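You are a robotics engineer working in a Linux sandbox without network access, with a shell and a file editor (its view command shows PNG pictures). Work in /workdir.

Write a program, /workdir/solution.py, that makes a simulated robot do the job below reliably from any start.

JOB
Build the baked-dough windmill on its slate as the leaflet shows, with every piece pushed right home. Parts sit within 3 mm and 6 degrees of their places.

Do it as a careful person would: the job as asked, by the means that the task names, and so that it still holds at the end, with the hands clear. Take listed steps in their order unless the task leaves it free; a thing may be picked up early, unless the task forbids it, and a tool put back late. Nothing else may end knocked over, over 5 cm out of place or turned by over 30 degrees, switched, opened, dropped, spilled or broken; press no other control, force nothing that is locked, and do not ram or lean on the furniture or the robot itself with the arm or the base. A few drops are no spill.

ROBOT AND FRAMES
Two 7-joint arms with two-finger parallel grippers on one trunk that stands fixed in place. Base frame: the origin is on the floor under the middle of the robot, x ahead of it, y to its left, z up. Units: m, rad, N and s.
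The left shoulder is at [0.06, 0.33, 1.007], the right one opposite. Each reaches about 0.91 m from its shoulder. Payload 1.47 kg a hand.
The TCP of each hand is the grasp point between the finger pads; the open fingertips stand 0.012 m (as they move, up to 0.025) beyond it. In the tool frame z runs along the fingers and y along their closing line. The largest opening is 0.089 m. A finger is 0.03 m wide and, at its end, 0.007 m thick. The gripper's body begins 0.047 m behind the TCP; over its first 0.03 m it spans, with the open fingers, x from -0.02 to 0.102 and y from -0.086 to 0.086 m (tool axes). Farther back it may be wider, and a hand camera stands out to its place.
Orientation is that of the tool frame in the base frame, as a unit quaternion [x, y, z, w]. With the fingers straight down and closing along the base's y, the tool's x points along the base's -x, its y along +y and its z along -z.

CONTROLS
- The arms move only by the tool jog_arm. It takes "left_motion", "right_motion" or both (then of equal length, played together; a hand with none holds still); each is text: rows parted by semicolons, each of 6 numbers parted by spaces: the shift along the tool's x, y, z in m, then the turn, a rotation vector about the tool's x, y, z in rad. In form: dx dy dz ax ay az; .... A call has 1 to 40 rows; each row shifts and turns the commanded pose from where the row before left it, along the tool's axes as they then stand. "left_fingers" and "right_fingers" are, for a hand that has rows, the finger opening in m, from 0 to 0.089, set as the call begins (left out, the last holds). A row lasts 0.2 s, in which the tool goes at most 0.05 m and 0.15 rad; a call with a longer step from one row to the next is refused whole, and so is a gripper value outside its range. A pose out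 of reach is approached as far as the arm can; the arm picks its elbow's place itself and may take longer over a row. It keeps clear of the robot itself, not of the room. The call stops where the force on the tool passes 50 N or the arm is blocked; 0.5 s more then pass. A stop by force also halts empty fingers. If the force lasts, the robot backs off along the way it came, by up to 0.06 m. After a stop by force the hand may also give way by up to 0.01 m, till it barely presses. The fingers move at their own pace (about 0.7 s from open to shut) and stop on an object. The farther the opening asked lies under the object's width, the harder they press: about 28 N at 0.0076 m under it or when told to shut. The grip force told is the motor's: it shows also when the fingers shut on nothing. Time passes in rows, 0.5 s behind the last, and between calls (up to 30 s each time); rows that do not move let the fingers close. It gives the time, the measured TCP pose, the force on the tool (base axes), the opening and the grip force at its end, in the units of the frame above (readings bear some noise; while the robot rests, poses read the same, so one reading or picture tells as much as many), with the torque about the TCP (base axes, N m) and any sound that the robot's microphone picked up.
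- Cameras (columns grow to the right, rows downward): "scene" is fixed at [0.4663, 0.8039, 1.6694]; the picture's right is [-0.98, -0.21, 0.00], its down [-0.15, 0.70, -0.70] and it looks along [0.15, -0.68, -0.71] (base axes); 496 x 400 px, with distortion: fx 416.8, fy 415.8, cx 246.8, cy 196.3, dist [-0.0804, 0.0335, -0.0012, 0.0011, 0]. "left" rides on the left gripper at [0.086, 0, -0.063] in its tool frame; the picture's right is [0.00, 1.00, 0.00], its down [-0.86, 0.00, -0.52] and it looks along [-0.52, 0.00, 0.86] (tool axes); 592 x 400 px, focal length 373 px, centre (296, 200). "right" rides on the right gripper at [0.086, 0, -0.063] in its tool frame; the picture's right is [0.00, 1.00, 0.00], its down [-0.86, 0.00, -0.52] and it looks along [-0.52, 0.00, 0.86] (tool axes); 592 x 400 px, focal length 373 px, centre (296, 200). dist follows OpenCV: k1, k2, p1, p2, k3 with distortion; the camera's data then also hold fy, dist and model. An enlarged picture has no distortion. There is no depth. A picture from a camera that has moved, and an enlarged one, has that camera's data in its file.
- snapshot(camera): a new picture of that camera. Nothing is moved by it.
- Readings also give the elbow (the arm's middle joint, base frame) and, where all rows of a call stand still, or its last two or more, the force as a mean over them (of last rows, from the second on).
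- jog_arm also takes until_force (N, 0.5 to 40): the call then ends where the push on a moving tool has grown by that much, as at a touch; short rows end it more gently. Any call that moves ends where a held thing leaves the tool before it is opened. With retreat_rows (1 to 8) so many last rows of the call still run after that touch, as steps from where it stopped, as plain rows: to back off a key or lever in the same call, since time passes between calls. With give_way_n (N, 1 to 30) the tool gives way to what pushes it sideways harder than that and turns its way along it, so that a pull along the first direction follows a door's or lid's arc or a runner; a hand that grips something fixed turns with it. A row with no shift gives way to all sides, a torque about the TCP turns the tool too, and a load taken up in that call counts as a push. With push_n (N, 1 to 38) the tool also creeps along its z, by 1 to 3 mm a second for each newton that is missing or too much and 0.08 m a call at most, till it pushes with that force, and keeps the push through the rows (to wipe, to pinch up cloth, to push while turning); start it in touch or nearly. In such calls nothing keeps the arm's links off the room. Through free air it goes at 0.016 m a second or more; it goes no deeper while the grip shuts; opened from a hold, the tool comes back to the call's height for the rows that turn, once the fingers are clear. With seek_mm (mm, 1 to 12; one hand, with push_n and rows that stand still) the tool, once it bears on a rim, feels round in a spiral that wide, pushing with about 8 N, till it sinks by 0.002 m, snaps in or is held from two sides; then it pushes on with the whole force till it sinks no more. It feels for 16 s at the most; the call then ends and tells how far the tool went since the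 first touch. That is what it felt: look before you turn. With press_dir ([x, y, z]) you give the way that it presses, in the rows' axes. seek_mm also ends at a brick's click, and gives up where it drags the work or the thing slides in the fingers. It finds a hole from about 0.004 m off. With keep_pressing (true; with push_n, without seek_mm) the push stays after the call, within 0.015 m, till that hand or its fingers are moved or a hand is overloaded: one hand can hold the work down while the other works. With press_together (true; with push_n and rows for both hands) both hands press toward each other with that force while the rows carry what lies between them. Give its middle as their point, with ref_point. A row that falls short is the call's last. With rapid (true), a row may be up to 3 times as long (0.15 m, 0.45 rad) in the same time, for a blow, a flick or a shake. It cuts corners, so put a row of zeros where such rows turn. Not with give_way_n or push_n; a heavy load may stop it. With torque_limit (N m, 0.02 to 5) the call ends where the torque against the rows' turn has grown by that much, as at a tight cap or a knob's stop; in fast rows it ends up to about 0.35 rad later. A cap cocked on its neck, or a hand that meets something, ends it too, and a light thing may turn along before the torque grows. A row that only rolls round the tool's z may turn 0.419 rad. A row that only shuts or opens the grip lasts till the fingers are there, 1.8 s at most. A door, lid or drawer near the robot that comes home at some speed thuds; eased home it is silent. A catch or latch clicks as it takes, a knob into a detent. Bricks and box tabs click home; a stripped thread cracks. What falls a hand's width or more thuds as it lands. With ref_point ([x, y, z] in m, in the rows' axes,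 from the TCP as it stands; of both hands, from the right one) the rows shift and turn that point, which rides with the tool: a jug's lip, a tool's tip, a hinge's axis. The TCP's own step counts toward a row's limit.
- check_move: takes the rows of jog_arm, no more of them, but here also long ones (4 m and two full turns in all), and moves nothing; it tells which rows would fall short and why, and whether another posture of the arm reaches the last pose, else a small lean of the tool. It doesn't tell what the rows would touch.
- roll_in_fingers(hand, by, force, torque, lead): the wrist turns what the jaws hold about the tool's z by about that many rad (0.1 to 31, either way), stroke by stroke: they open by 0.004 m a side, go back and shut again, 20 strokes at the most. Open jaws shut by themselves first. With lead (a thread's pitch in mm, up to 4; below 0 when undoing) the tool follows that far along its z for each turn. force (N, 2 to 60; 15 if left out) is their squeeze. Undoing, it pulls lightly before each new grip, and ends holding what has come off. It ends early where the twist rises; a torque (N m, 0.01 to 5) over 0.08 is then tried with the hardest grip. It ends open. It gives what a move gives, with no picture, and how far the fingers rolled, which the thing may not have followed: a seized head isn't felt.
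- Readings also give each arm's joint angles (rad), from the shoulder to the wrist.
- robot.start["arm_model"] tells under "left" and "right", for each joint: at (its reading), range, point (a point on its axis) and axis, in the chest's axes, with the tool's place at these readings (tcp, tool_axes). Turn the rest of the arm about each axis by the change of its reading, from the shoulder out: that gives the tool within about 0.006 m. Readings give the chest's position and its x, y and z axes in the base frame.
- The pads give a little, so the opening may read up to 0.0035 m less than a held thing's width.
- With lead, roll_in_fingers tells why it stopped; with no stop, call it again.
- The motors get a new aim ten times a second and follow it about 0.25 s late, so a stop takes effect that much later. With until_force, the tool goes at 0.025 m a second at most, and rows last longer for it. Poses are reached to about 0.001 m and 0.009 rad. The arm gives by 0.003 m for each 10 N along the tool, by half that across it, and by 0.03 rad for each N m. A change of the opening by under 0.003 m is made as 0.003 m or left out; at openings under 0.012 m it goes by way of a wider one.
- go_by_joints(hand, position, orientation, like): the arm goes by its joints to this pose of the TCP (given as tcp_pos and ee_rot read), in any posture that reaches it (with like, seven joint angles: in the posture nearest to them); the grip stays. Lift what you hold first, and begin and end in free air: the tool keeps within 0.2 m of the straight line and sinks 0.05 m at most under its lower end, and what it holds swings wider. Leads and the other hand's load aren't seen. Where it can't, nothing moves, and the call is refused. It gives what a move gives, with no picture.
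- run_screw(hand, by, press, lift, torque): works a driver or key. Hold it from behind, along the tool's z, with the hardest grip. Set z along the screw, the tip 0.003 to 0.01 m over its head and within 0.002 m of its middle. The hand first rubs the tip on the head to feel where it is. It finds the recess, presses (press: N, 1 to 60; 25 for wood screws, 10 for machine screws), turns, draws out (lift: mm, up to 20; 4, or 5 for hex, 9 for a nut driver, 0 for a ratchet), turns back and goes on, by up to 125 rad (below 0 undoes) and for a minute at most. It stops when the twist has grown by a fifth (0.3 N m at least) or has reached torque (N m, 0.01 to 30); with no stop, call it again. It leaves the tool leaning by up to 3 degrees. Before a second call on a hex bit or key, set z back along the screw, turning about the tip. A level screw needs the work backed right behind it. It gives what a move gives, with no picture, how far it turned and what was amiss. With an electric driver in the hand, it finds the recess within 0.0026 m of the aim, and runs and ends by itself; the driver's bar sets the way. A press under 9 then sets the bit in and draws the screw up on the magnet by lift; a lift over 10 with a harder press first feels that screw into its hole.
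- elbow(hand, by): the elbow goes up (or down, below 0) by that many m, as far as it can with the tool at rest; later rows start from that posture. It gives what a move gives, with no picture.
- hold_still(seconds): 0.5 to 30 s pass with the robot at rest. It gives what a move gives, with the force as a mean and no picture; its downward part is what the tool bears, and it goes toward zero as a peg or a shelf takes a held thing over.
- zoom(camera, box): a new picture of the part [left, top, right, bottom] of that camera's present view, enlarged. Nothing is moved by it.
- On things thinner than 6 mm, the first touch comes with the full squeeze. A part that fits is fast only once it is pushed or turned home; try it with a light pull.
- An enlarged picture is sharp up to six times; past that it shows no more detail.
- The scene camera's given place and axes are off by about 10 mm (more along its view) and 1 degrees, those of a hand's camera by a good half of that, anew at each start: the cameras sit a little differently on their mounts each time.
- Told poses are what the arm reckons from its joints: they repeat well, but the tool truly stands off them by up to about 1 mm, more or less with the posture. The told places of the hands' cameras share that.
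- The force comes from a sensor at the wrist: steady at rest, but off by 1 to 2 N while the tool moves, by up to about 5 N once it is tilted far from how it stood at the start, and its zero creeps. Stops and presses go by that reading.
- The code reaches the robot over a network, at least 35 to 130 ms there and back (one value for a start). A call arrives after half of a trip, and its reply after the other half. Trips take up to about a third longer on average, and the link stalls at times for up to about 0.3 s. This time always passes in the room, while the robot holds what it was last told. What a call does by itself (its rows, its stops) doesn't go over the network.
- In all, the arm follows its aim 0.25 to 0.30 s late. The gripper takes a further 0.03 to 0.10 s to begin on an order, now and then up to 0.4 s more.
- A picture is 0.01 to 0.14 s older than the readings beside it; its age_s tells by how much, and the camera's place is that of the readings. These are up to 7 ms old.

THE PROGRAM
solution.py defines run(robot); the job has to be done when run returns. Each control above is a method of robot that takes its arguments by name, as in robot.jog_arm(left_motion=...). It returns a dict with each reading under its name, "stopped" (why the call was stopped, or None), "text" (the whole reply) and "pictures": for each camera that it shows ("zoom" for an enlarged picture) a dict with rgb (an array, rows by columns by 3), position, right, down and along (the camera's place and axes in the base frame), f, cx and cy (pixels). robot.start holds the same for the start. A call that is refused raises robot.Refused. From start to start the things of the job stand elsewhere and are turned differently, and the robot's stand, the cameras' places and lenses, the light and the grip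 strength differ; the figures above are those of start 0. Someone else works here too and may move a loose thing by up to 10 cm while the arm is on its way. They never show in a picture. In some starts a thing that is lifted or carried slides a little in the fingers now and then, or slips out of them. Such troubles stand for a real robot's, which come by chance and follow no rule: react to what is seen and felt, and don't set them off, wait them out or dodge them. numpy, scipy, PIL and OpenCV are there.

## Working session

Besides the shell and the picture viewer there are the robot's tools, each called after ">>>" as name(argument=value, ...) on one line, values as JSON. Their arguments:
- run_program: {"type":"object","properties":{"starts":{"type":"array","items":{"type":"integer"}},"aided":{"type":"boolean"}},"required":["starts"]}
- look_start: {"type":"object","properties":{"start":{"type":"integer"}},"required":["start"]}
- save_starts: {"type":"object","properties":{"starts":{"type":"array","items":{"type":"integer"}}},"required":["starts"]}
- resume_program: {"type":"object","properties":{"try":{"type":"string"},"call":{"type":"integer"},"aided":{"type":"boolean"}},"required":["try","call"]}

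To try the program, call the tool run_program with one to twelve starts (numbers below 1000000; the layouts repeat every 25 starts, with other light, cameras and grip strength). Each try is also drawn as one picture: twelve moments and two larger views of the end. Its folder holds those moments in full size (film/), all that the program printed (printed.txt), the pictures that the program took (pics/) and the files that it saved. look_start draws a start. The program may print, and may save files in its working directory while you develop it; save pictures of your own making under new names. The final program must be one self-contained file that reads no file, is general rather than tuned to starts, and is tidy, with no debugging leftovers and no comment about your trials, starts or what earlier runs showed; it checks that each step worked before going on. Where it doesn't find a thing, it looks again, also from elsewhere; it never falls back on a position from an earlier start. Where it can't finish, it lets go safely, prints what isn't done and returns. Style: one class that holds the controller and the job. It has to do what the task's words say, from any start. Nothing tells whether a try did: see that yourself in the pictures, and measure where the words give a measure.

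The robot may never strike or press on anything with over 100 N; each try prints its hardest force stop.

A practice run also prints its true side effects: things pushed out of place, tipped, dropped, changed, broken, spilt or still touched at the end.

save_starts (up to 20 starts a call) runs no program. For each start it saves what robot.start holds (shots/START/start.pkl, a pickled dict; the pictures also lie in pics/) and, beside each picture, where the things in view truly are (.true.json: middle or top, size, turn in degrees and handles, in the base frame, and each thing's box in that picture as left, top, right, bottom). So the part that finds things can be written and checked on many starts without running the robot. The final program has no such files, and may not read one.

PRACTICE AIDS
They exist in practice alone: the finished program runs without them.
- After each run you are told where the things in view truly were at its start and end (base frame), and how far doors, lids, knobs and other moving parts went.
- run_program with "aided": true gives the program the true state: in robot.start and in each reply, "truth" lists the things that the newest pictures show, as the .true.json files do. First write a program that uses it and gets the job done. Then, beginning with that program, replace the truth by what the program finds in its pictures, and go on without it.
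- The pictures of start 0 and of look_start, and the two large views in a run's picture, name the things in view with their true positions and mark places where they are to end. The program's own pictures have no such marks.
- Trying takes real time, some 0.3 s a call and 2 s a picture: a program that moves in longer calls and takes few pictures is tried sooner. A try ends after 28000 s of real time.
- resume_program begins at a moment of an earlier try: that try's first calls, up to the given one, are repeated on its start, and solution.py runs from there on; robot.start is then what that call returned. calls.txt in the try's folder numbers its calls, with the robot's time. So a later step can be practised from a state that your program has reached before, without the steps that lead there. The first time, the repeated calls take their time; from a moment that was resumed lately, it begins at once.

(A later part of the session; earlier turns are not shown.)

```bash
cd /workdir && ls -la . src dev && wc -l src/*.py && cat build.sh
```

```text
.:
total 148
drwxr-xr-x  9 agent agent  4096 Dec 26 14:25 .
drwxr-xr-x 22 root  root   4096 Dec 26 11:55 ..
drwxr-xr-x  2 agent agent  4096 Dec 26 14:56 __pycache__
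-rwxr-xr-x  1 agent agent   551 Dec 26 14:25 build.sh
drwxr-xr-x  3 agent agent  4096 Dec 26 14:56 dev
drwxr-xr-x  2 agent agent  4096 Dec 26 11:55 pics
drwxr-xr-x 48 agent agent  4096 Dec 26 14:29 runs
drwxr-xr-x 30 agent agent  4096 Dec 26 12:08 shots
-rw-r--r--  1 agent agent 94703 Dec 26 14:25 solution.py
drwxr-xr-x  2 agent agent  4096 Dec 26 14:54 src
drwxr-xr-x  3 agent agent  4096 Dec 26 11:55 start0
-rw-r--r--  1 agent agent   769 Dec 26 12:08 summ.py

dev:
total 18128
drwxr-xr-x 3 agent agent    4096 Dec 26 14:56 .
drwxr-xr-x 9 agent agent    4096 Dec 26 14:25 ..
drwxr-xr-x 2 agent agent    4096 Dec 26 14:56 __pycache__
-rw-r--r-- 1 agent agent    3136 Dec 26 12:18 base.py
-rw-r--r-- 1 agent agent    4738 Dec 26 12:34 basefit.py
-rw-r--r-- 1 agent agent    4117 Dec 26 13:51 bases.pkl
-rwxr-xr-x 1 agent agent     244 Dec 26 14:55 both.sh
-rw-r--r-- 1 agent agent     176 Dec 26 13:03 c12_1.npy
-rw-r--r-- 1 agent agent     176 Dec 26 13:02 c12_26.npy
-rw-r--r-- 1 agent agent    2160 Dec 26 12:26 cal.py
-rw-r--r-- 1 agent agent     176 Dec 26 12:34 cal1_left.npy
-rw-r--r-- 1 agent agent     176 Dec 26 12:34 cal1_right.npy
-rw-r--r-- 1 agent agent    2306 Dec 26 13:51 calib.py
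-rw-r--r-- 1 agent agent    2916 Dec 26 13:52 close.py
-rw-r--r-- 1 agent agent    3811 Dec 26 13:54 ctl.py
-rw-r--r-- 1 agent agent    4660 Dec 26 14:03 dims.py
-rw-r--r-- 1 agent agent    2494 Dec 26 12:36 e1.py
-rw-r--r-- 1 agent agent    1736 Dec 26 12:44 e2.py
-rw-r--r-- 1 agent agent    4768 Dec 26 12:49 e3.py
-rw-r--r-- 1 agent agent    2373 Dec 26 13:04 e4.py
-rw-r--r-- 1 agent agent    3665 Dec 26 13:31 e5.py
-rw-r--r-- 1 agent agent    1713 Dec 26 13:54 e6.py
-rw-r--r-- 1 agent agent     771 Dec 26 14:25 f0.py
-rw-r--r-- 1 agent agent    1562 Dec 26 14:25 fake.py
-rw-r--r-- 1 agent agent    4135 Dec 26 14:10 found1.pkl
-rw-r--r-- 1 agent agent    4135 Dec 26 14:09 found18.pkl
-rw-r--r-- 1 agent agent    6779 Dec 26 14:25 hooks.py
-rw-r--r-- 1 agent agent    1826 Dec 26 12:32 kin.py
-rw-r--r-- 1 agent agent    9465 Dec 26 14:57 lay100.pkl
-rw-r--r-- 1 agent agent    9464 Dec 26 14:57 lay103.pkl
-rw-r--r-- 1 agent agent    9463 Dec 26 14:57 lay105.pkl
-rw-r--r-- 1 agent agent    9466 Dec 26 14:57 lay106.pkl
-rw-r--r-- 1 agent agent    9470 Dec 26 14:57 lay107.pkl
-rw-r--r-- 1 agent agent    9471 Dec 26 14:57 lay110.pkl
-rw-r--r-- 1 agent agent    9459 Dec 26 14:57 lay111.pkl
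-rw-r--r-- 1 agent agent    9459 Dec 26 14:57 lay113.pkl
-rw-r--r-- 1 agent agent    9467 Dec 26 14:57 lay114.pkl
-rw-r--r-- 1 agent agent    9471 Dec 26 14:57 lay117.pkl
-rw-r--r-- 1 agent agent    9477 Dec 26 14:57 lay120.pkl
-rw-r--r-- 1 agent agent    9467 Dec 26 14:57 lay123.pkl
-rw-r--r-- 1 agent agent 8240038 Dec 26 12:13 leaf.png
-rw-r--r-- 1 agent agent 1331942 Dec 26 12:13 leaf_a.png
-rw-r--r-- 1 agent agent 1392673 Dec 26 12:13 leaf_b.png
-rw-r--r-- 1 agent agent 1417946 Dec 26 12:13 leaf_c.png
-rw-r--r-- 1 agent agent 1070463 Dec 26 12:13 leaf_d.png
-rw-r--r-- 1 agent agent 1828152 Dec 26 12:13 leaf_e.png
-rw-r--r-- 1 agent agent 1413352 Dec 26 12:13 leaf_f.png
-rw-r--r-- 1 agent agent    1059 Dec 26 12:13 mosaic.py
-rw-r--r-- 1 agent agent    4093 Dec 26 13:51 mounts.pkl
-rw-r--r-- 1 agent agent    2330 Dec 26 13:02 qcal.py
-rw-r--r-- 1 agent agent    2283 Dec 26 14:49 r.py
-rw-r--r-- 1 agent agent    2324 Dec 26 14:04 rest.py
-rw-r--r-- 1 agent agent     224 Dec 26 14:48 s1.py
-rw-r--r-- 1 agent agent     922 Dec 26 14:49 s2.py
-rw-r--r-- 1 agent agent     644 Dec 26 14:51 s3.py
-rw-r--r-- 1 agent agent    1186 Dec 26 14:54 s4.py
-rw-r--r-- 1 agent agent     867 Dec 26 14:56 s5.py
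-rw-r--r-- 1 agent agent    1770 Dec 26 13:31 show.py
-rw-r--r-- 1 agent agent   90692 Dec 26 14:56 sol.py
-rw-r--r-- 1 agent agent    3714 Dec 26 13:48 t.py
-rw-r--r-- 1 agent agent     258 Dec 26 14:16 t2.py
-rw-r--r-- 1 agent agent    2791 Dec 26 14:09 t3.py
-rw-r--r-- 1 agent agent     803 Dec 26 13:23 top.py
-rw-r--r-- 1 agent agent    2150 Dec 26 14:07 u.py
-rw-r--r-- 1 agent agent 1395966 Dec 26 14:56 v.png

src:
total 112
drwxr-xr-x 2 agent agent  4096 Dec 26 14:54 .
drwxr-xr-x 9 agent agent  4096 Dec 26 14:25 ..
-rw-r--r-- 1 agent agent  9144 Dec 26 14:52 a_geom.py
-rw-r--r-- 1 agent agent  4131 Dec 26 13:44 b_arm.py
-rw-r--r-- 1 agent agent  8072 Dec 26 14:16 c_parts.py
-rw-r--r-- 1 agent agent 10583 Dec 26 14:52 d_sight.py
-rw-r--r-- 1 agent agent 13121 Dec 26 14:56 e_hunt.py
-rw-r--r-- 1 agent agent  6921 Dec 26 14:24 f_plan.py
-rw-r--r-- 1 agent agent 38720 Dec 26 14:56 g_main.py
  207 src/a_geom.py
   77 src/b_arm.py
  133 src/c_parts.py
  196 src/d_sight.py
  221 src/e_hunt.py
  128 src/f_plan.py
  652 src/g_main.py
 1614 total
#!/bin/sh
# build.sh: dev/sol.py only; build.sh go: plain solution.py; build.sh dev "{cfg}" [state.pkl]: solution.py with hooks
cd /workdir && cat src/[a-h]_*.py > dev/sol.py
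[ "$1" = go ] && cp dev/sol.py solution.py
if [ "$1" = dev ]; then
  cp dev/sol.py solution.py; echo "CFG=${2:-dict()}" >> solution.py
  [ -n "$3" ] && python -c "import base64,zlib,sys; print('CFG[\"state\"]=%r'%base64.b64encode(zlib.compress(open('$3','rb').read())).decode())" >> solution.py
  cat dev/hooks.py >> solution.py
fi
python -m py_compile solution.py dev/sol.py
```

```bash
cd /workdir && cat src/a_geom.py src/b_arm.py src/c_parts.py
```

```text
"""Builds the baked-dough windmill on its slate, in the order of the leaflet."""
from functools import lru_cache
from itertools import islice, product
from types import SimpleNamespace

import cv2
import numpy as np
from scipy.spatial import ConvexHull, KDTree
from scipy.spatial.transform import Rotation

MM = 0.001
DEG = np.pi / 180
X, Y, Z = np.eye(3)
RANDOM = np.random.default_rng(0)
cv2.setNumThreads(1)


# ---------------------------------------------------------------- poses

def pose(place=(0, 0, 0), turn=(0, 0, 0)):
    """4 x 4 poses from places and rotation vectors."""
    place, turn = np.broadcast_arrays(np.asarray(place, float), np.asarray(turn, float))
    out = np.tile(np.eye(4), (*place.shape[:-1], 1, 1))
    out[..., :3, :3] = Rotation.from_rotvec(turn.reshape(-1, 3).copy()).as_matrix().reshape(*place.shape, 3)
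    out[..., :3, 3] = place
    return out


def framed(place, x, y, z):
    """A pose from its place and its three axes."""
    return pose(place, Rotation.from_matrix(np.column_stack([x, y, z])).as_rotvec())


def at_mm(x, y, z):
    return pose(np.array([x, y, z]) * MM)


def spin(axis, degrees):
    return pose(turn=np.multiply.outer(np.radians(degrees), axis))


def shifted(frame, by):
    return pose(by) @ frame


def inv(frame):
    out = frame.copy()
    out[..., :3, :3] = frame[..., :3, :3].swapaxes(-1, -2)
    out[..., :3, 3] = -np.einsum('...ij,...j->...i', out[..., :3, :3], frame[..., :3, 3])
    return out


def apply(frame, points):
    return np.asarray(points) @ frame[..., :3, :3].swapaxes(-1, -2) + (frame[..., None, :3, 3] if frame.ndim > 2 else frame[:3, 3])


def length(vectors):
    return np.sqrt(np.einsum('...i,...i', vectors, vectors))


def unit(vectors):
    return vectors / np.maximum(length(vectors), 1e-12)[..., None]


def turn_of(frame):
    return Rotation.from_matrix(frame[..., :3, :3]).as_rotvec()


def nudged(frame, about, change):
    """Poses shifted and turned about a point by six numbers each."""
    return pose(about + change[..., :3], change[..., 3:]) @ pose(-about) @ frame


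def upright(up):
    """The least turn that brings a direction to the vertical."""
    axis = np.cross(up, Z)
    return pose(turn=(unit(axis) if length(axis) > 1e-6 else X) * np.arccos(np.clip(up[2], -1, 1)))


def directions(count):
    """Evenly spread unit vectors."""
    z = 1 - (2 * np.arange(count) + 1) / count
    angles = np.arange(count) * np.pi * (3 - np.sqrt(5))
    return np.column_stack([np.sqrt(1 - z * z) * np.cos(angles), np.sqrt(1 - z * z) * np.sin(angles), z])


# ---------------------------------------------------------------- shapes (given in mm)

def solid(corners, colour=None, ragged=False):
    """A convex body with its face planes and edges; a ragged one has no clean outline."""
    hull = ConvexHull(np.asarray(corners, float) * MM)
    edges = []
    for i, (face, beside) in enumerate(zip(hull.simplices, hull.neighbors)):
        for k, j in enumerate(beside):
            one, other = hull.equations[i, :3], hull.equations[j, :3]
            if j > i and one @ other < 0.9999 and not ragged:
                edges.append((*hull.points[np.delete(face, k)], one, other))
    planes = hull.equations[np.unique(hull.equations.round(5), axis=0, return_index=True)[1]]
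    return SimpleNamespace(corners=hull.points[hull.vertices], planes=planes, edges=edges, colour=colour,
                           faces=hull.points[hull.simplices], normals=hull.equations[:, :3])


def box(xs, ys, zs):
    """The corners of a box; a single number is a width about zero."""
    return np.array(list(product(*[(-s / 2, s / 2) if np.isscalar(s) else s for s in (xs, ys, zs)])), float)


def block(xs, ys, zs, colour=None):
    return solid(box(xs, ys, zs), colour)


def ring(radius, z, sides, centre=(0, 0)):
    """A circle, or a square or octagon that measures radius from its middle to its sides."""
    angles = (np.arange(sides) + 0.5) * 2 * np.pi / sides
    reach = radius / np.cos(np.pi / sides) if sides <= 8 else radius
    return np.column_stack([centre[0] + reach * np.cos(angles), centre[1] + reach * np.sin(angles), np.full(sides, z)])


def turned(profile, colour=None, sides=24, centre=(0, 0), ragged=False):
    """A convex body about the z axis, from (radius, z) pairs."""
    return solid(np.vstack([ring(r, z, sides, centre) for r, z in profile]), colour, ragged)


def slab(outline, axis, span, colour=None, ragged=False):
    """A convex outline drawn out along an axis."""
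    return solid(np.vstack([np.insert(np.asarray(outline, float), axis, s, axis=1) for s in span]), colour, ragged)


def gap_to(body, points):
    """How far points lie outside a convex body, at the least (below zero: inside)."""
    return (np.tensordot(body.planes[:, :3], points, (1, -1)).T + body.planes[:, 3]).T.max(axis=0)


def inside(solids, holes, points):
    filled = np.any([gap_to(s, points) < 0 for s in solids], axis=0)
    return filled & ~np.any([gap_to(h, points) < 0 for h in holes], axis=0) if holes else filled


def along_edge(a, b, spacing):
    count = max(1, round(length(b - a) / spacing))
    return [(*(a + (b - a) * (i + 0.5) / count), *unit(b - a)) for i in range(count)]


def shape(solids, holes=(), lines=(), spacing=2.0):
    """Solids less holes, with points along all edges and over the skin; lines are painted loops."""
    rows = np.array([(*sample, *one, *other, one @ other < 0.5) for body in (*solids, *holes)
                     for a, b, one, other in body.edges for sample in along_edge(a, b, spacing * MM)])
    angles = (np.arange(16) + 0.37) * np.pi / 8
    round_edge = np.cos(angles)[:, None] * rows[:, None, 6:9] + np.sin(angles)[:, None] * np.cross(rows[:, 3:6], rows[:, 6:9])[:, None]
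    filled = inside(solids, holes, rows[:, None, :3] + 0.2 * MM * round_edge).sum(axis=1)
    rows = rows[(filled > 0) & np.where(rows[:, 12] > 0, (filled < 16) & (filled != 8), filled <= 8)]
    painted = [(*sample, *np.zeros(6), 1) for loop in lines for a, b in zip(loop * MM, np.roll(loop, 1, axis=0) * MM)
               for sample in along_edge(a, b, spacing * MM)]
    rows = np.vstack([rows, *painted])
    skin, normals, colours = [], [], []
    for body in solids:
        areas = length(np.cross(*(body.faces[:, 1:] - body.faces[:, :1]).swapaxes(0, 1))) / 2
        picks = RANDOM.choice(len(areas), int(areas.sum() / (2 * spacing * MM) ** 2) + 4, p=areas / areas.sum())
        points = np.einsum('ni,nij->nj', RANDOM.dirichlet(np.ones(3), len(picks)), body.faces[picks])
        outward = body.normals[picks]
        bare = ~inside(solids, holes, points + 0.2 * MM * outward) & inside(solids, holes, points - 0.2 * MM * outward)
        skin.append(points[bare])
        normals.append(outward[bare])
        colours += [body.colour] * bare.sum()
    corners = np.vstack([s.corners for s in solids])
    middle = (corners.min(axis=0) + corners.max(axis=0)) / 2
    return SimpleNamespace(solids=list(solids), holes=list(holes), points=rows[:, :3], along=rows[:, 3:6], one=rows[:, 6:9],
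                           other=rows[:, 9:12], sharp=rows[:, 12] > 0, skin=np.vstack(skin), normals=np.vstack(normals),
                           colours=np.array(colours), corners=corners, feet=corners[ConvexHull(corners).vertices], middle=middle, radius=length(corners - middle).max(),
                           cloud=np.vstack([rows[::2 if spacing < 3 else 1, :3], *skin, corners]), aspects=None)


def crossing(body, points, rays, margin):
    """Where rays enter and leave a convex body."""
    slope = body.planes[:, :3] @ rays.T + 1e-12
    at = (margin - body.planes[:, 3:] - body.planes[:, :3] @ points.T) / slope
    return np.where(slope < 0, at, -np.inf).max(axis=0), np.where(slope < 0, np.inf, at).min(axis=0)


def hides(form, points, eye, margin=-0.05 * MM):
    """Which points the shape hides from the eye; all in the shape's own frame."""
    hidden = np.zeros(len(points), bool)
    rays = unit(eye - points)
    near = length(np.cross(form.middle - points, rays)) < form.radius + abs(margin)
    points, rays = points[near], rays[near]
    if len(points):
        gaps = [crossing(h, points, rays, 0.1 * MM) for h in form.holes]
        for body in form.solids:
            first, last = crossing(body, points, rays, margin)
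            first, last = np.maximum(first, 0.2 * MM), np.minimum(last, length(eye - points))
            met = last > first
            for begin, end in gaps:
                met &= ~((begin <= first) & (end >= last))
            hidden[near] |= met
    return hidden


def stances(form, alike):
    """The turns in which a shape rests on a flat top."""
    filling = RANDOM.uniform(form.corners.min(axis=0), form.corners.max(axis=0), (20000, 3))
    centre = filling[inside(form.solids, form.holes, filling)].mean(axis=0)
    hull, ups = solid(form.corners / MM), []
    for plane in hull.planes:
        foot = centre - (plane[:3] @ centre + plane[3]) * plane[:3]
        if gap_to(hull, foot) < 0.02 * MM and all((alike[:, :3, :3] @ -plane[:3] @ up).max() < np.cos(8 * DEG) for up in ups):
            ups.append(-plane[:3])
    return [upright(up) for up in ups]


# ---------------------------------------------------------------- arm

def arm_model(start, hand):
    told = start['arm_model'][hand]
    chest = framed(start['chest position'], *start['chest axes'])
    arm = SimpleNamespace(at=np.array(told['at']), limits=np.array(told['range']), points=apply(chest, told['point']),
                          axes=unit(np.array(told['axis']) @ chest[:3, :3].T), tool=chest @ framed(told['tcp'], *told['tool_axes']))
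    tool, points, axes = (part[0] for part in forward(arm, np.zeros((1, 7))))
    arm.at, arm.tool, arm.points, arm.axes = np.zeros(7), tool, points, axes
    arm.shoulder, arm.sense = points[1], np.sign(axes.sum(axis=1))
    return arm


def forward(arm, angles):
    """Tool poses, joint places and joint axes for rows of joint angles."""
    frames = np.tile(np.eye(4), (len(angles), 1, 1))
    points, axes = [], []
    for point, axis, change in zip(arm.points, arm.axes, (angles - arm.at).T):
        points.append(frames[:, :3, :3] @ point + frames[:, :3, 3])
        axes.append(frames[:, :3, :3] @ axis)
        step = np.tile(np.eye(4), (len(angles), 1, 1))
        step[:, :3, :3] = Rotation.from_rotvec(change[:, None] * axis).as_matrix()
        step[:, :3, 3] = point - step[:, :3, :3] @ point
        frames = frames @ step
    return frames @ arm.tool, np.stack(points, axis=1), np.stack(axes, axis=1)


def posture(arm, tools):
    """Elbow-up joint angles for tool poses, and the room (m) that each leaves to full stretch."""
    upper, fore = arm.points[3] - arm.shoulder, arm.points[5] - arm.points[3]
    hand = arm.tool[:3, 3] - arm.points[5]
    long_upper, long_fore = np.linalg.norm(upper), np.linalg.norm(fore)
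    along = tools[:, :3, 2]
    foot = tools[:, :3, 3] - hand[2] * along - arm.shoulder
    inward = -foot
    for _ in range(12):
        wrist = foot - hand[0] * unit(inward - along * (inward * along).sum(axis=1, keepdims=True))
        far = np.linalg.norm(wrist, axis=1)
        swing = np.arctan2(wrist[:, 1], wrist[:, 0])
        span = np.clip(far, 0.1, long_upper + long_fore - 1e-6)
        bend = np.arccos((span ** 2 - long_upper ** 2 - long_fore ** 2) / (2 * long_upper * long_fore))
        lean = np.arccos(wrist[:, 2] / far) - np.arctan2(long_fore * np.sin(bend), long_upper + long_fore * np.cos(bend))
        pitch = lean + bend - np.arctan2(fore[0], fore[2])
        forearm = Rotation.from_euler('ZY', np.column_stack([swing, pitch])).as_matrix()
        inward = -forearm[:, :, 2]
    rest = forearm.swapaxes(1, 2) @ tools[:, :3, :3] @ arm.tool[:3, :3].T
    roll = np.arctan2(rest[:, 1, 2], rest[:, 0, 2])
    flex = np.arccos(np.clip(rest[:, 2, 2], -1, 1))
    twist = np.arctan2(rest[:, 2, 1], -rest[:, 2, 0])
    lean = lean - np.arctan2(upper[0], upper[2])
    angles = np.column_stack([swing, lean, 0 * lean, pitch - lean, roll, flex, twist]) * arm.sense
    return angles, long_upper + long_fore - far


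def miss(tools, goals):
    return np.concatenate([goals[:, :3, 3] - tools[:, :3, 3], turn_of(goals[:, :3, :3] @ tools[:, :3, :3].swapaxes(1, 2))], axis=1)


def follow(arm, angles, goals):
    """One least-motion step of the joints toward the goals, as the arm itself makes it."""
    tools, points, axes = forward(arm, angles)
    rates = np.concatenate([np.cross(axes, tools[:, None, :3, 3] - points), axes], axis=2)
    pull = np.linalg.solve(rates.swapaxes(1, 2) @ rates + 1e-5 * np.eye(6), miss(tools, goals)[..., None])
    return angles + (rates @ pull)[..., 0]


def at_ease(arm, angles, goals):
    """Whether postures meet their goals well within the limits and clear of the arm's own foot."""
    tools, points, _ = forward(arm, angles)
    error = miss(tools, goals)
    wrist = points[:, 5] - arm.shoulder
    return ((np.linalg.norm(error[:, :3], axis=1) < 0.004) & (np.linalg.norm(error[:, 3:], axis=1) < 0.02)
            & np.all((angles > arm.limits[:, 0] + 0.12) & (angles < arm.limits[:, 1] - 0.12), axis=1)
            & (angles[:, 3] < 2.75) & (angles[:, 5] > 0.15) & (angles[:, 5] < 2.7)
            & (np.linalg.norm(wrist[:, :2], axis=1) > np.where(wrist[:, 2] < 0.1, 0.2, 0.14)))


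# ---------------------------------------------------------------- the kit
# Every piece is drawn as it is mounted: z points away from its seat, y to the back of the mill.

TABLE = 0.74
HOLE = 10.5


def tab(colour):
    return solid(np.vstack([box(30, 8, (0, -6.5)), box(27, 6, (-9, -9))]), colour)


def slot(x, y, z=0, across=False):
    wide, deep = (4.6, 15.6) if across else (15.6, 4.6)
    return block((x - wide, x + wide), (y - deep, y + deep), (z - HOLE, z))


def bore(x, y, radius, z=0, depth=HOLE):
    return turned([(radius, z - depth), (radius, z)], centre=(x, y))


def rounded(wide, deep, radius):
    arc = ring(radius, 0, 24)[:, :2]
    return arc + np.sign(arc) * (np.array([wide, deep]) / 2 - radius)


def wall(wide, patches):
    return shape([block(wide - 0.8, 7.6, (0, 51.8), 'brown'), tab('brown')] + [slab(p, 1, (-4.1, 4.1), 'dark') for p in patches])


def window(x):
    return [(x - 7, 20), (x + 7, 20), (x - 7, 36), (x + 7, 36)]


def fence():
    pickets = [slab([(x - 3.4, 0), (x + 3.4, 0), (x - 3.4, 29), (x + 3.4, 29), (x, 33.6)], 1, (-3.6, 3.6), 'gold')
               for x in np.arange(-25, 26, 12.5)]
    return shape([block(61, 8, (0, 6), 'gold'), block(61, 5.5, (18.2, 25), 'gold'), tab('gold')] + pickets)


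def peg(wide, foot, colour):
    return turned([(wide / 2, foot), (wide / 2, foot + 8.5), (wide / 2 - 1.5, foot + 11)], colour, 4)


def storey(foot, socket, wide, colour):
    return shape([turned([(foot / 2 - 0.2, 0.2), (foot / 2 - 4.1, 29.8)], colour, 8), peg(wide, 29.8, colour)],
                 [block(socket + 1.2, socket + 1.2, (0.2, 12))])


def roof():
    dome = turned([(28, 0), (28, 29.8), (20, 41), (10, 47.4)], 'dark', 8)
    fan = slab(ring(18, 0, 16, (62, 30))[:, :2], 0, (-6, 6), 'brown', ragged=True)
    return shape([dome, block(14, (28, 59.6), (9.2, 23), 'dark'), fan],
                 [block(23.2, 23.2, (0, 12)), block(11.2, (-28, 16), (14.4, 25.6)), bore(0, 0, 4.5, 47.4, 15)],
                 [np.insert(ring(half, 0, 4, (0, 20))[:, :2], 1, -28.4, axis=1) for half in (6.4, 7.7)])


def sail(colour):
    solids, holes = [turned([(15.8, 0.1), (15.8, 9.9)], colour, 32), block(196, 7.5, (1.8, 8.2), colour)], [block(11.2, 11.2, (0.1, 9.9))]
    for s in (-1, 1):
        solids.append(block((31 * s, 97 * s), (0, 28.8 * s), (2.8, 7.2), colour))
        holes += [block((s * x, s * (x + 8.8)), (s * y, s * (y + 8.8)), (2.8, 7.2)) for x in 34.8 + 12.45 * np.arange(5) for y in (4.3, 16.7)]
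    return shape(solids, holes)


def piece(form, folds, grips, flips=False, sunk=None):
    """A kind of piece: its shape, the turns that leave it alike, where it may be held, how deep its foot goes into a hole."""
    alike = spin(Z, np.arange(folds) * 360 / folds)
    if flips:
        alike = np.vstack([alike, alike @ pose(form.middle) @ spin(X, 180) @ pose(-form.middle)])
    return SimpleNamespace(form=form, alike=alike, grips=grips, sunk=sunk, stances=stances(form, alike), holds=None)


def grip(axis, xs, ys, zs, cost=0.0, turns=(0,)):
    """Two opposite faces of a box that the pads may press, closing along an axis."""
    return [SimpleNamespace(axis=axis, corners=box(xs, ys, zs) * MM, cost=cost, turn=spin(Z, t)) for t in turns]


def kit():
    door = [(-12, 2), (12, 2)] + [(12 * np.cos(a), 28 + 12 * np.sin(a)) for a in np.linspace(0, np.pi, 9)]
    base = shape([slab(rounded(236, 176, 16), 2, (-12, 0), 'brown'), block(250, 190, (-22, -12), 'slate')],
                 [slot(0, y) for y in (61, -11, -25)] + [slot(x, 25, across=True) for x in (-36, 36)]
                 + [slot(x, -70) for x in (-72, 72)] + [bore(-90, 30, 9.6), bore(90, 58, 15.6), bore(90, -2, 15.6)], spacing=3)
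    step = shape([block(35.5, (-11.6, 7.6), (0, 6.6), 'gold'), block(35.5, (-2.2, 7.6), (6.6, 13.4), 'gold'), tab('gold')], spacing=1.5)
    sack = shape([turned([(13, 0), (15, 3), (15, 23), (13, 26.5), (5, 33.5)], 'flour'), turned([(7.2, 33.5), (7.2, 37)], 'dark', 16),
                  turned([(5, 36), (9.5, 42.8)], 'flour', 16)], spacing=1.5)
    sheaf = shape([turned([(9, 0), (9, 30)], 'brown'), turned([(10.5, 30), (10.5, 33)], 'dark'), turned([(9, 33), (15, 55)], 'brown'),
                   turned([(16, 55), (19.5, 62), (20, 70), (12, 73)], 'gold', 16, ragged=True)], spacing=1.5)
    finial = shape([turned([(4, 0), (4, 14)], 'gold', 16), turned([(4, 14), (8.5, 18), (8.5, 26.5), (2, 36)], 'gold')], spacing=1)
    deck = shape([turned([(28, -9), (31, -5), (31, 0)], 'gold', 4), turned([(59.8, 0), (59.8, 7)], 'gold', 8), peg(36, 7, 'gold')],
                 lines=[ring(r, 7.4, 8) for r in (54.5, 57.5)], spacing=2.5)
    axle = shape([turned([(3.5, -42), (4.9, -39.5), (4.9, 51.5), (3.5, 54)], 'brown', 4), block(17.6, 17.6, (0.2, 11.8), 'brown')], spacing=1.5)
    cap = shape([turned([(13, 0.2), (13, 9.8)], 'brown', 32)], [block(11.2, 11.2, (0.2, 9.8))], spacing=1)
    wide_wall = grip(1, 78, 8, (0, 52)) + grip(0, 80, 6, (0, 52), 1.0)
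    hub = grip(1, 1, 32, (0, 10)) + grip(1, 1, 32, (0, 10), 0.3, (-60, -45, -30, -15, 15, 30, 45, 60))
    return {
        'base': piece(base, 1, []),
        'rack': piece(shape([block(208, 199, (-14, 0), 'wood')], spacing=4), 2, []),
        'two-window wall': piece(wall(80, [window(-18), window(18)]), 2, wide_wall, sunk=0),
        'door wall': piece(wall(80, [door]), 2, wide_wall, sunk=0),
        'one-window wall': piece(wall(63, [window(0)]), 2, grip(1, 60, 8, (0, 52)) + grip(0, 62.8, 6, (0, 52), 1.0), sunk=0),
        'flour sack': piece(sack, 24, grip(1, 1, 30, (3, 23))),
        'doorstep': piece(step, 1, grip(0, 36, (-8, 7), (0, 12)) + grip(1, 34, (-12, 8), (0, 6), 0.3)
                          + grip(2, 27, (-2, 3), (-9, 14), 0.6), sunk=0),
        'wheat sheaf': piece(sheaf, 24, grip(1, 1, 39.5, (58, 71)) + grip(1, 1, 18, (2, 29), 0.5), sunk=HOLE),
        'picket fence': piece(fence(), 2, grip(1, 56, 7.5, (0, 29)) + grip(0, 62, 6, (0, 24), 1.0), sunk=0),
        'gallery deck': piece(deck, 4, grip(1, 34, 36, (7, 15.5)) + grip(1, 56, 62, (-5, 0), 1.5)),
        'large storey': piece(storey(72, 36, 30, 'brown'), 4, grip(1, 28, 30, (30, 38.5)) + grip(1, 26, 71, (1, 12), 1.5)),
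        'medium storey': piece(storey(64, 30, 25, 'brown'), 4, grip(1, 23, 25, (30, 38.5)) + grip(1, 23, 63, (1, 12), 1.5)),
        'small storey': piece(storey(56, 25, 22, 'brown'), 4, grip(1, 20, 22, (30, 38.5)) + grip(1, 20, 55, (1, 12), 1.5)),
        'roof': piece(roof(), 1, grip(0, 56, 23, (0, 30))),
        'finial': piece(finial, 24, grip(1, 1, 17, (18, 27)), sunk=HOLE),
        'axle': piece(axle, 4, grip(1, 16, 18, (0, 12)), flips=True),
        'dark sail': piece(sail('dark'), 2, hub),
        'light sail': piece(sail('gold'), 2, hub),
        'hub cap': piece(cap, 4, grip(1, 1, 26, (0, 10), 0, range(0, 90, 15)), flips=True),
    }


def leaflet():
    """The pieces in their order: each with what carries it, its seat on that, and how far (mm) it goes in."""
    across = spin(Z, 90)
    return [('two-window wall', 'base', at_mm(0, 61, 0), 9), ('door wall', 'base', at_mm(0, -11, 0), 9),
            ('one-window wall', 'base', at_mm(-36, 25, 0) @ across, 9), ('one-window wall', 'base', at_mm(36, 25, 0) @ across, 9),
            ('flour sack', 'base', at_mm(90, 58, -HOLE), HOLE), ('flour sack', 'base', at_mm(90, -2, -HOLE), HOLE),
            ('doorstep', 'base', at_mm(0, -25, 0), 9), ('wheat sheaf', 'base', at_mm(-90, 30, -HOLE), HOLE),
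            ('picket fence', 'base', at_mm(-72, -70, 0), 9), ('picket fence', 'base', at_mm(72, -70, 0), 9),
            ('gallery deck', 'base', at_mm(0, 25, 52), 9), ('large storey', 'gallery deck', at_mm(0, 0, 7), 11),
            ('medium storey', 'large storey', at_mm(0, 0, 30), 11), ('small storey', 'medium storey', at_mm(0, 0, 30), 11),
            ('roof', 'small storey', at_mm(0, 0, 30), 11), ('finial', 'roof', at_mm(0, 0, 33.5), 14),
            ('axle', 'roof', at_mm(0, -28, 20) @ spin(X, 90), 42), ('dark sail', 'axle', at_mm(0, 0, 12), 42),
            ('light sail', 'axle', at_mm(0, 0, 22) @ across, 32), ('hub cap', 'axle', at_mm(0, 0, 32), 22)]
```

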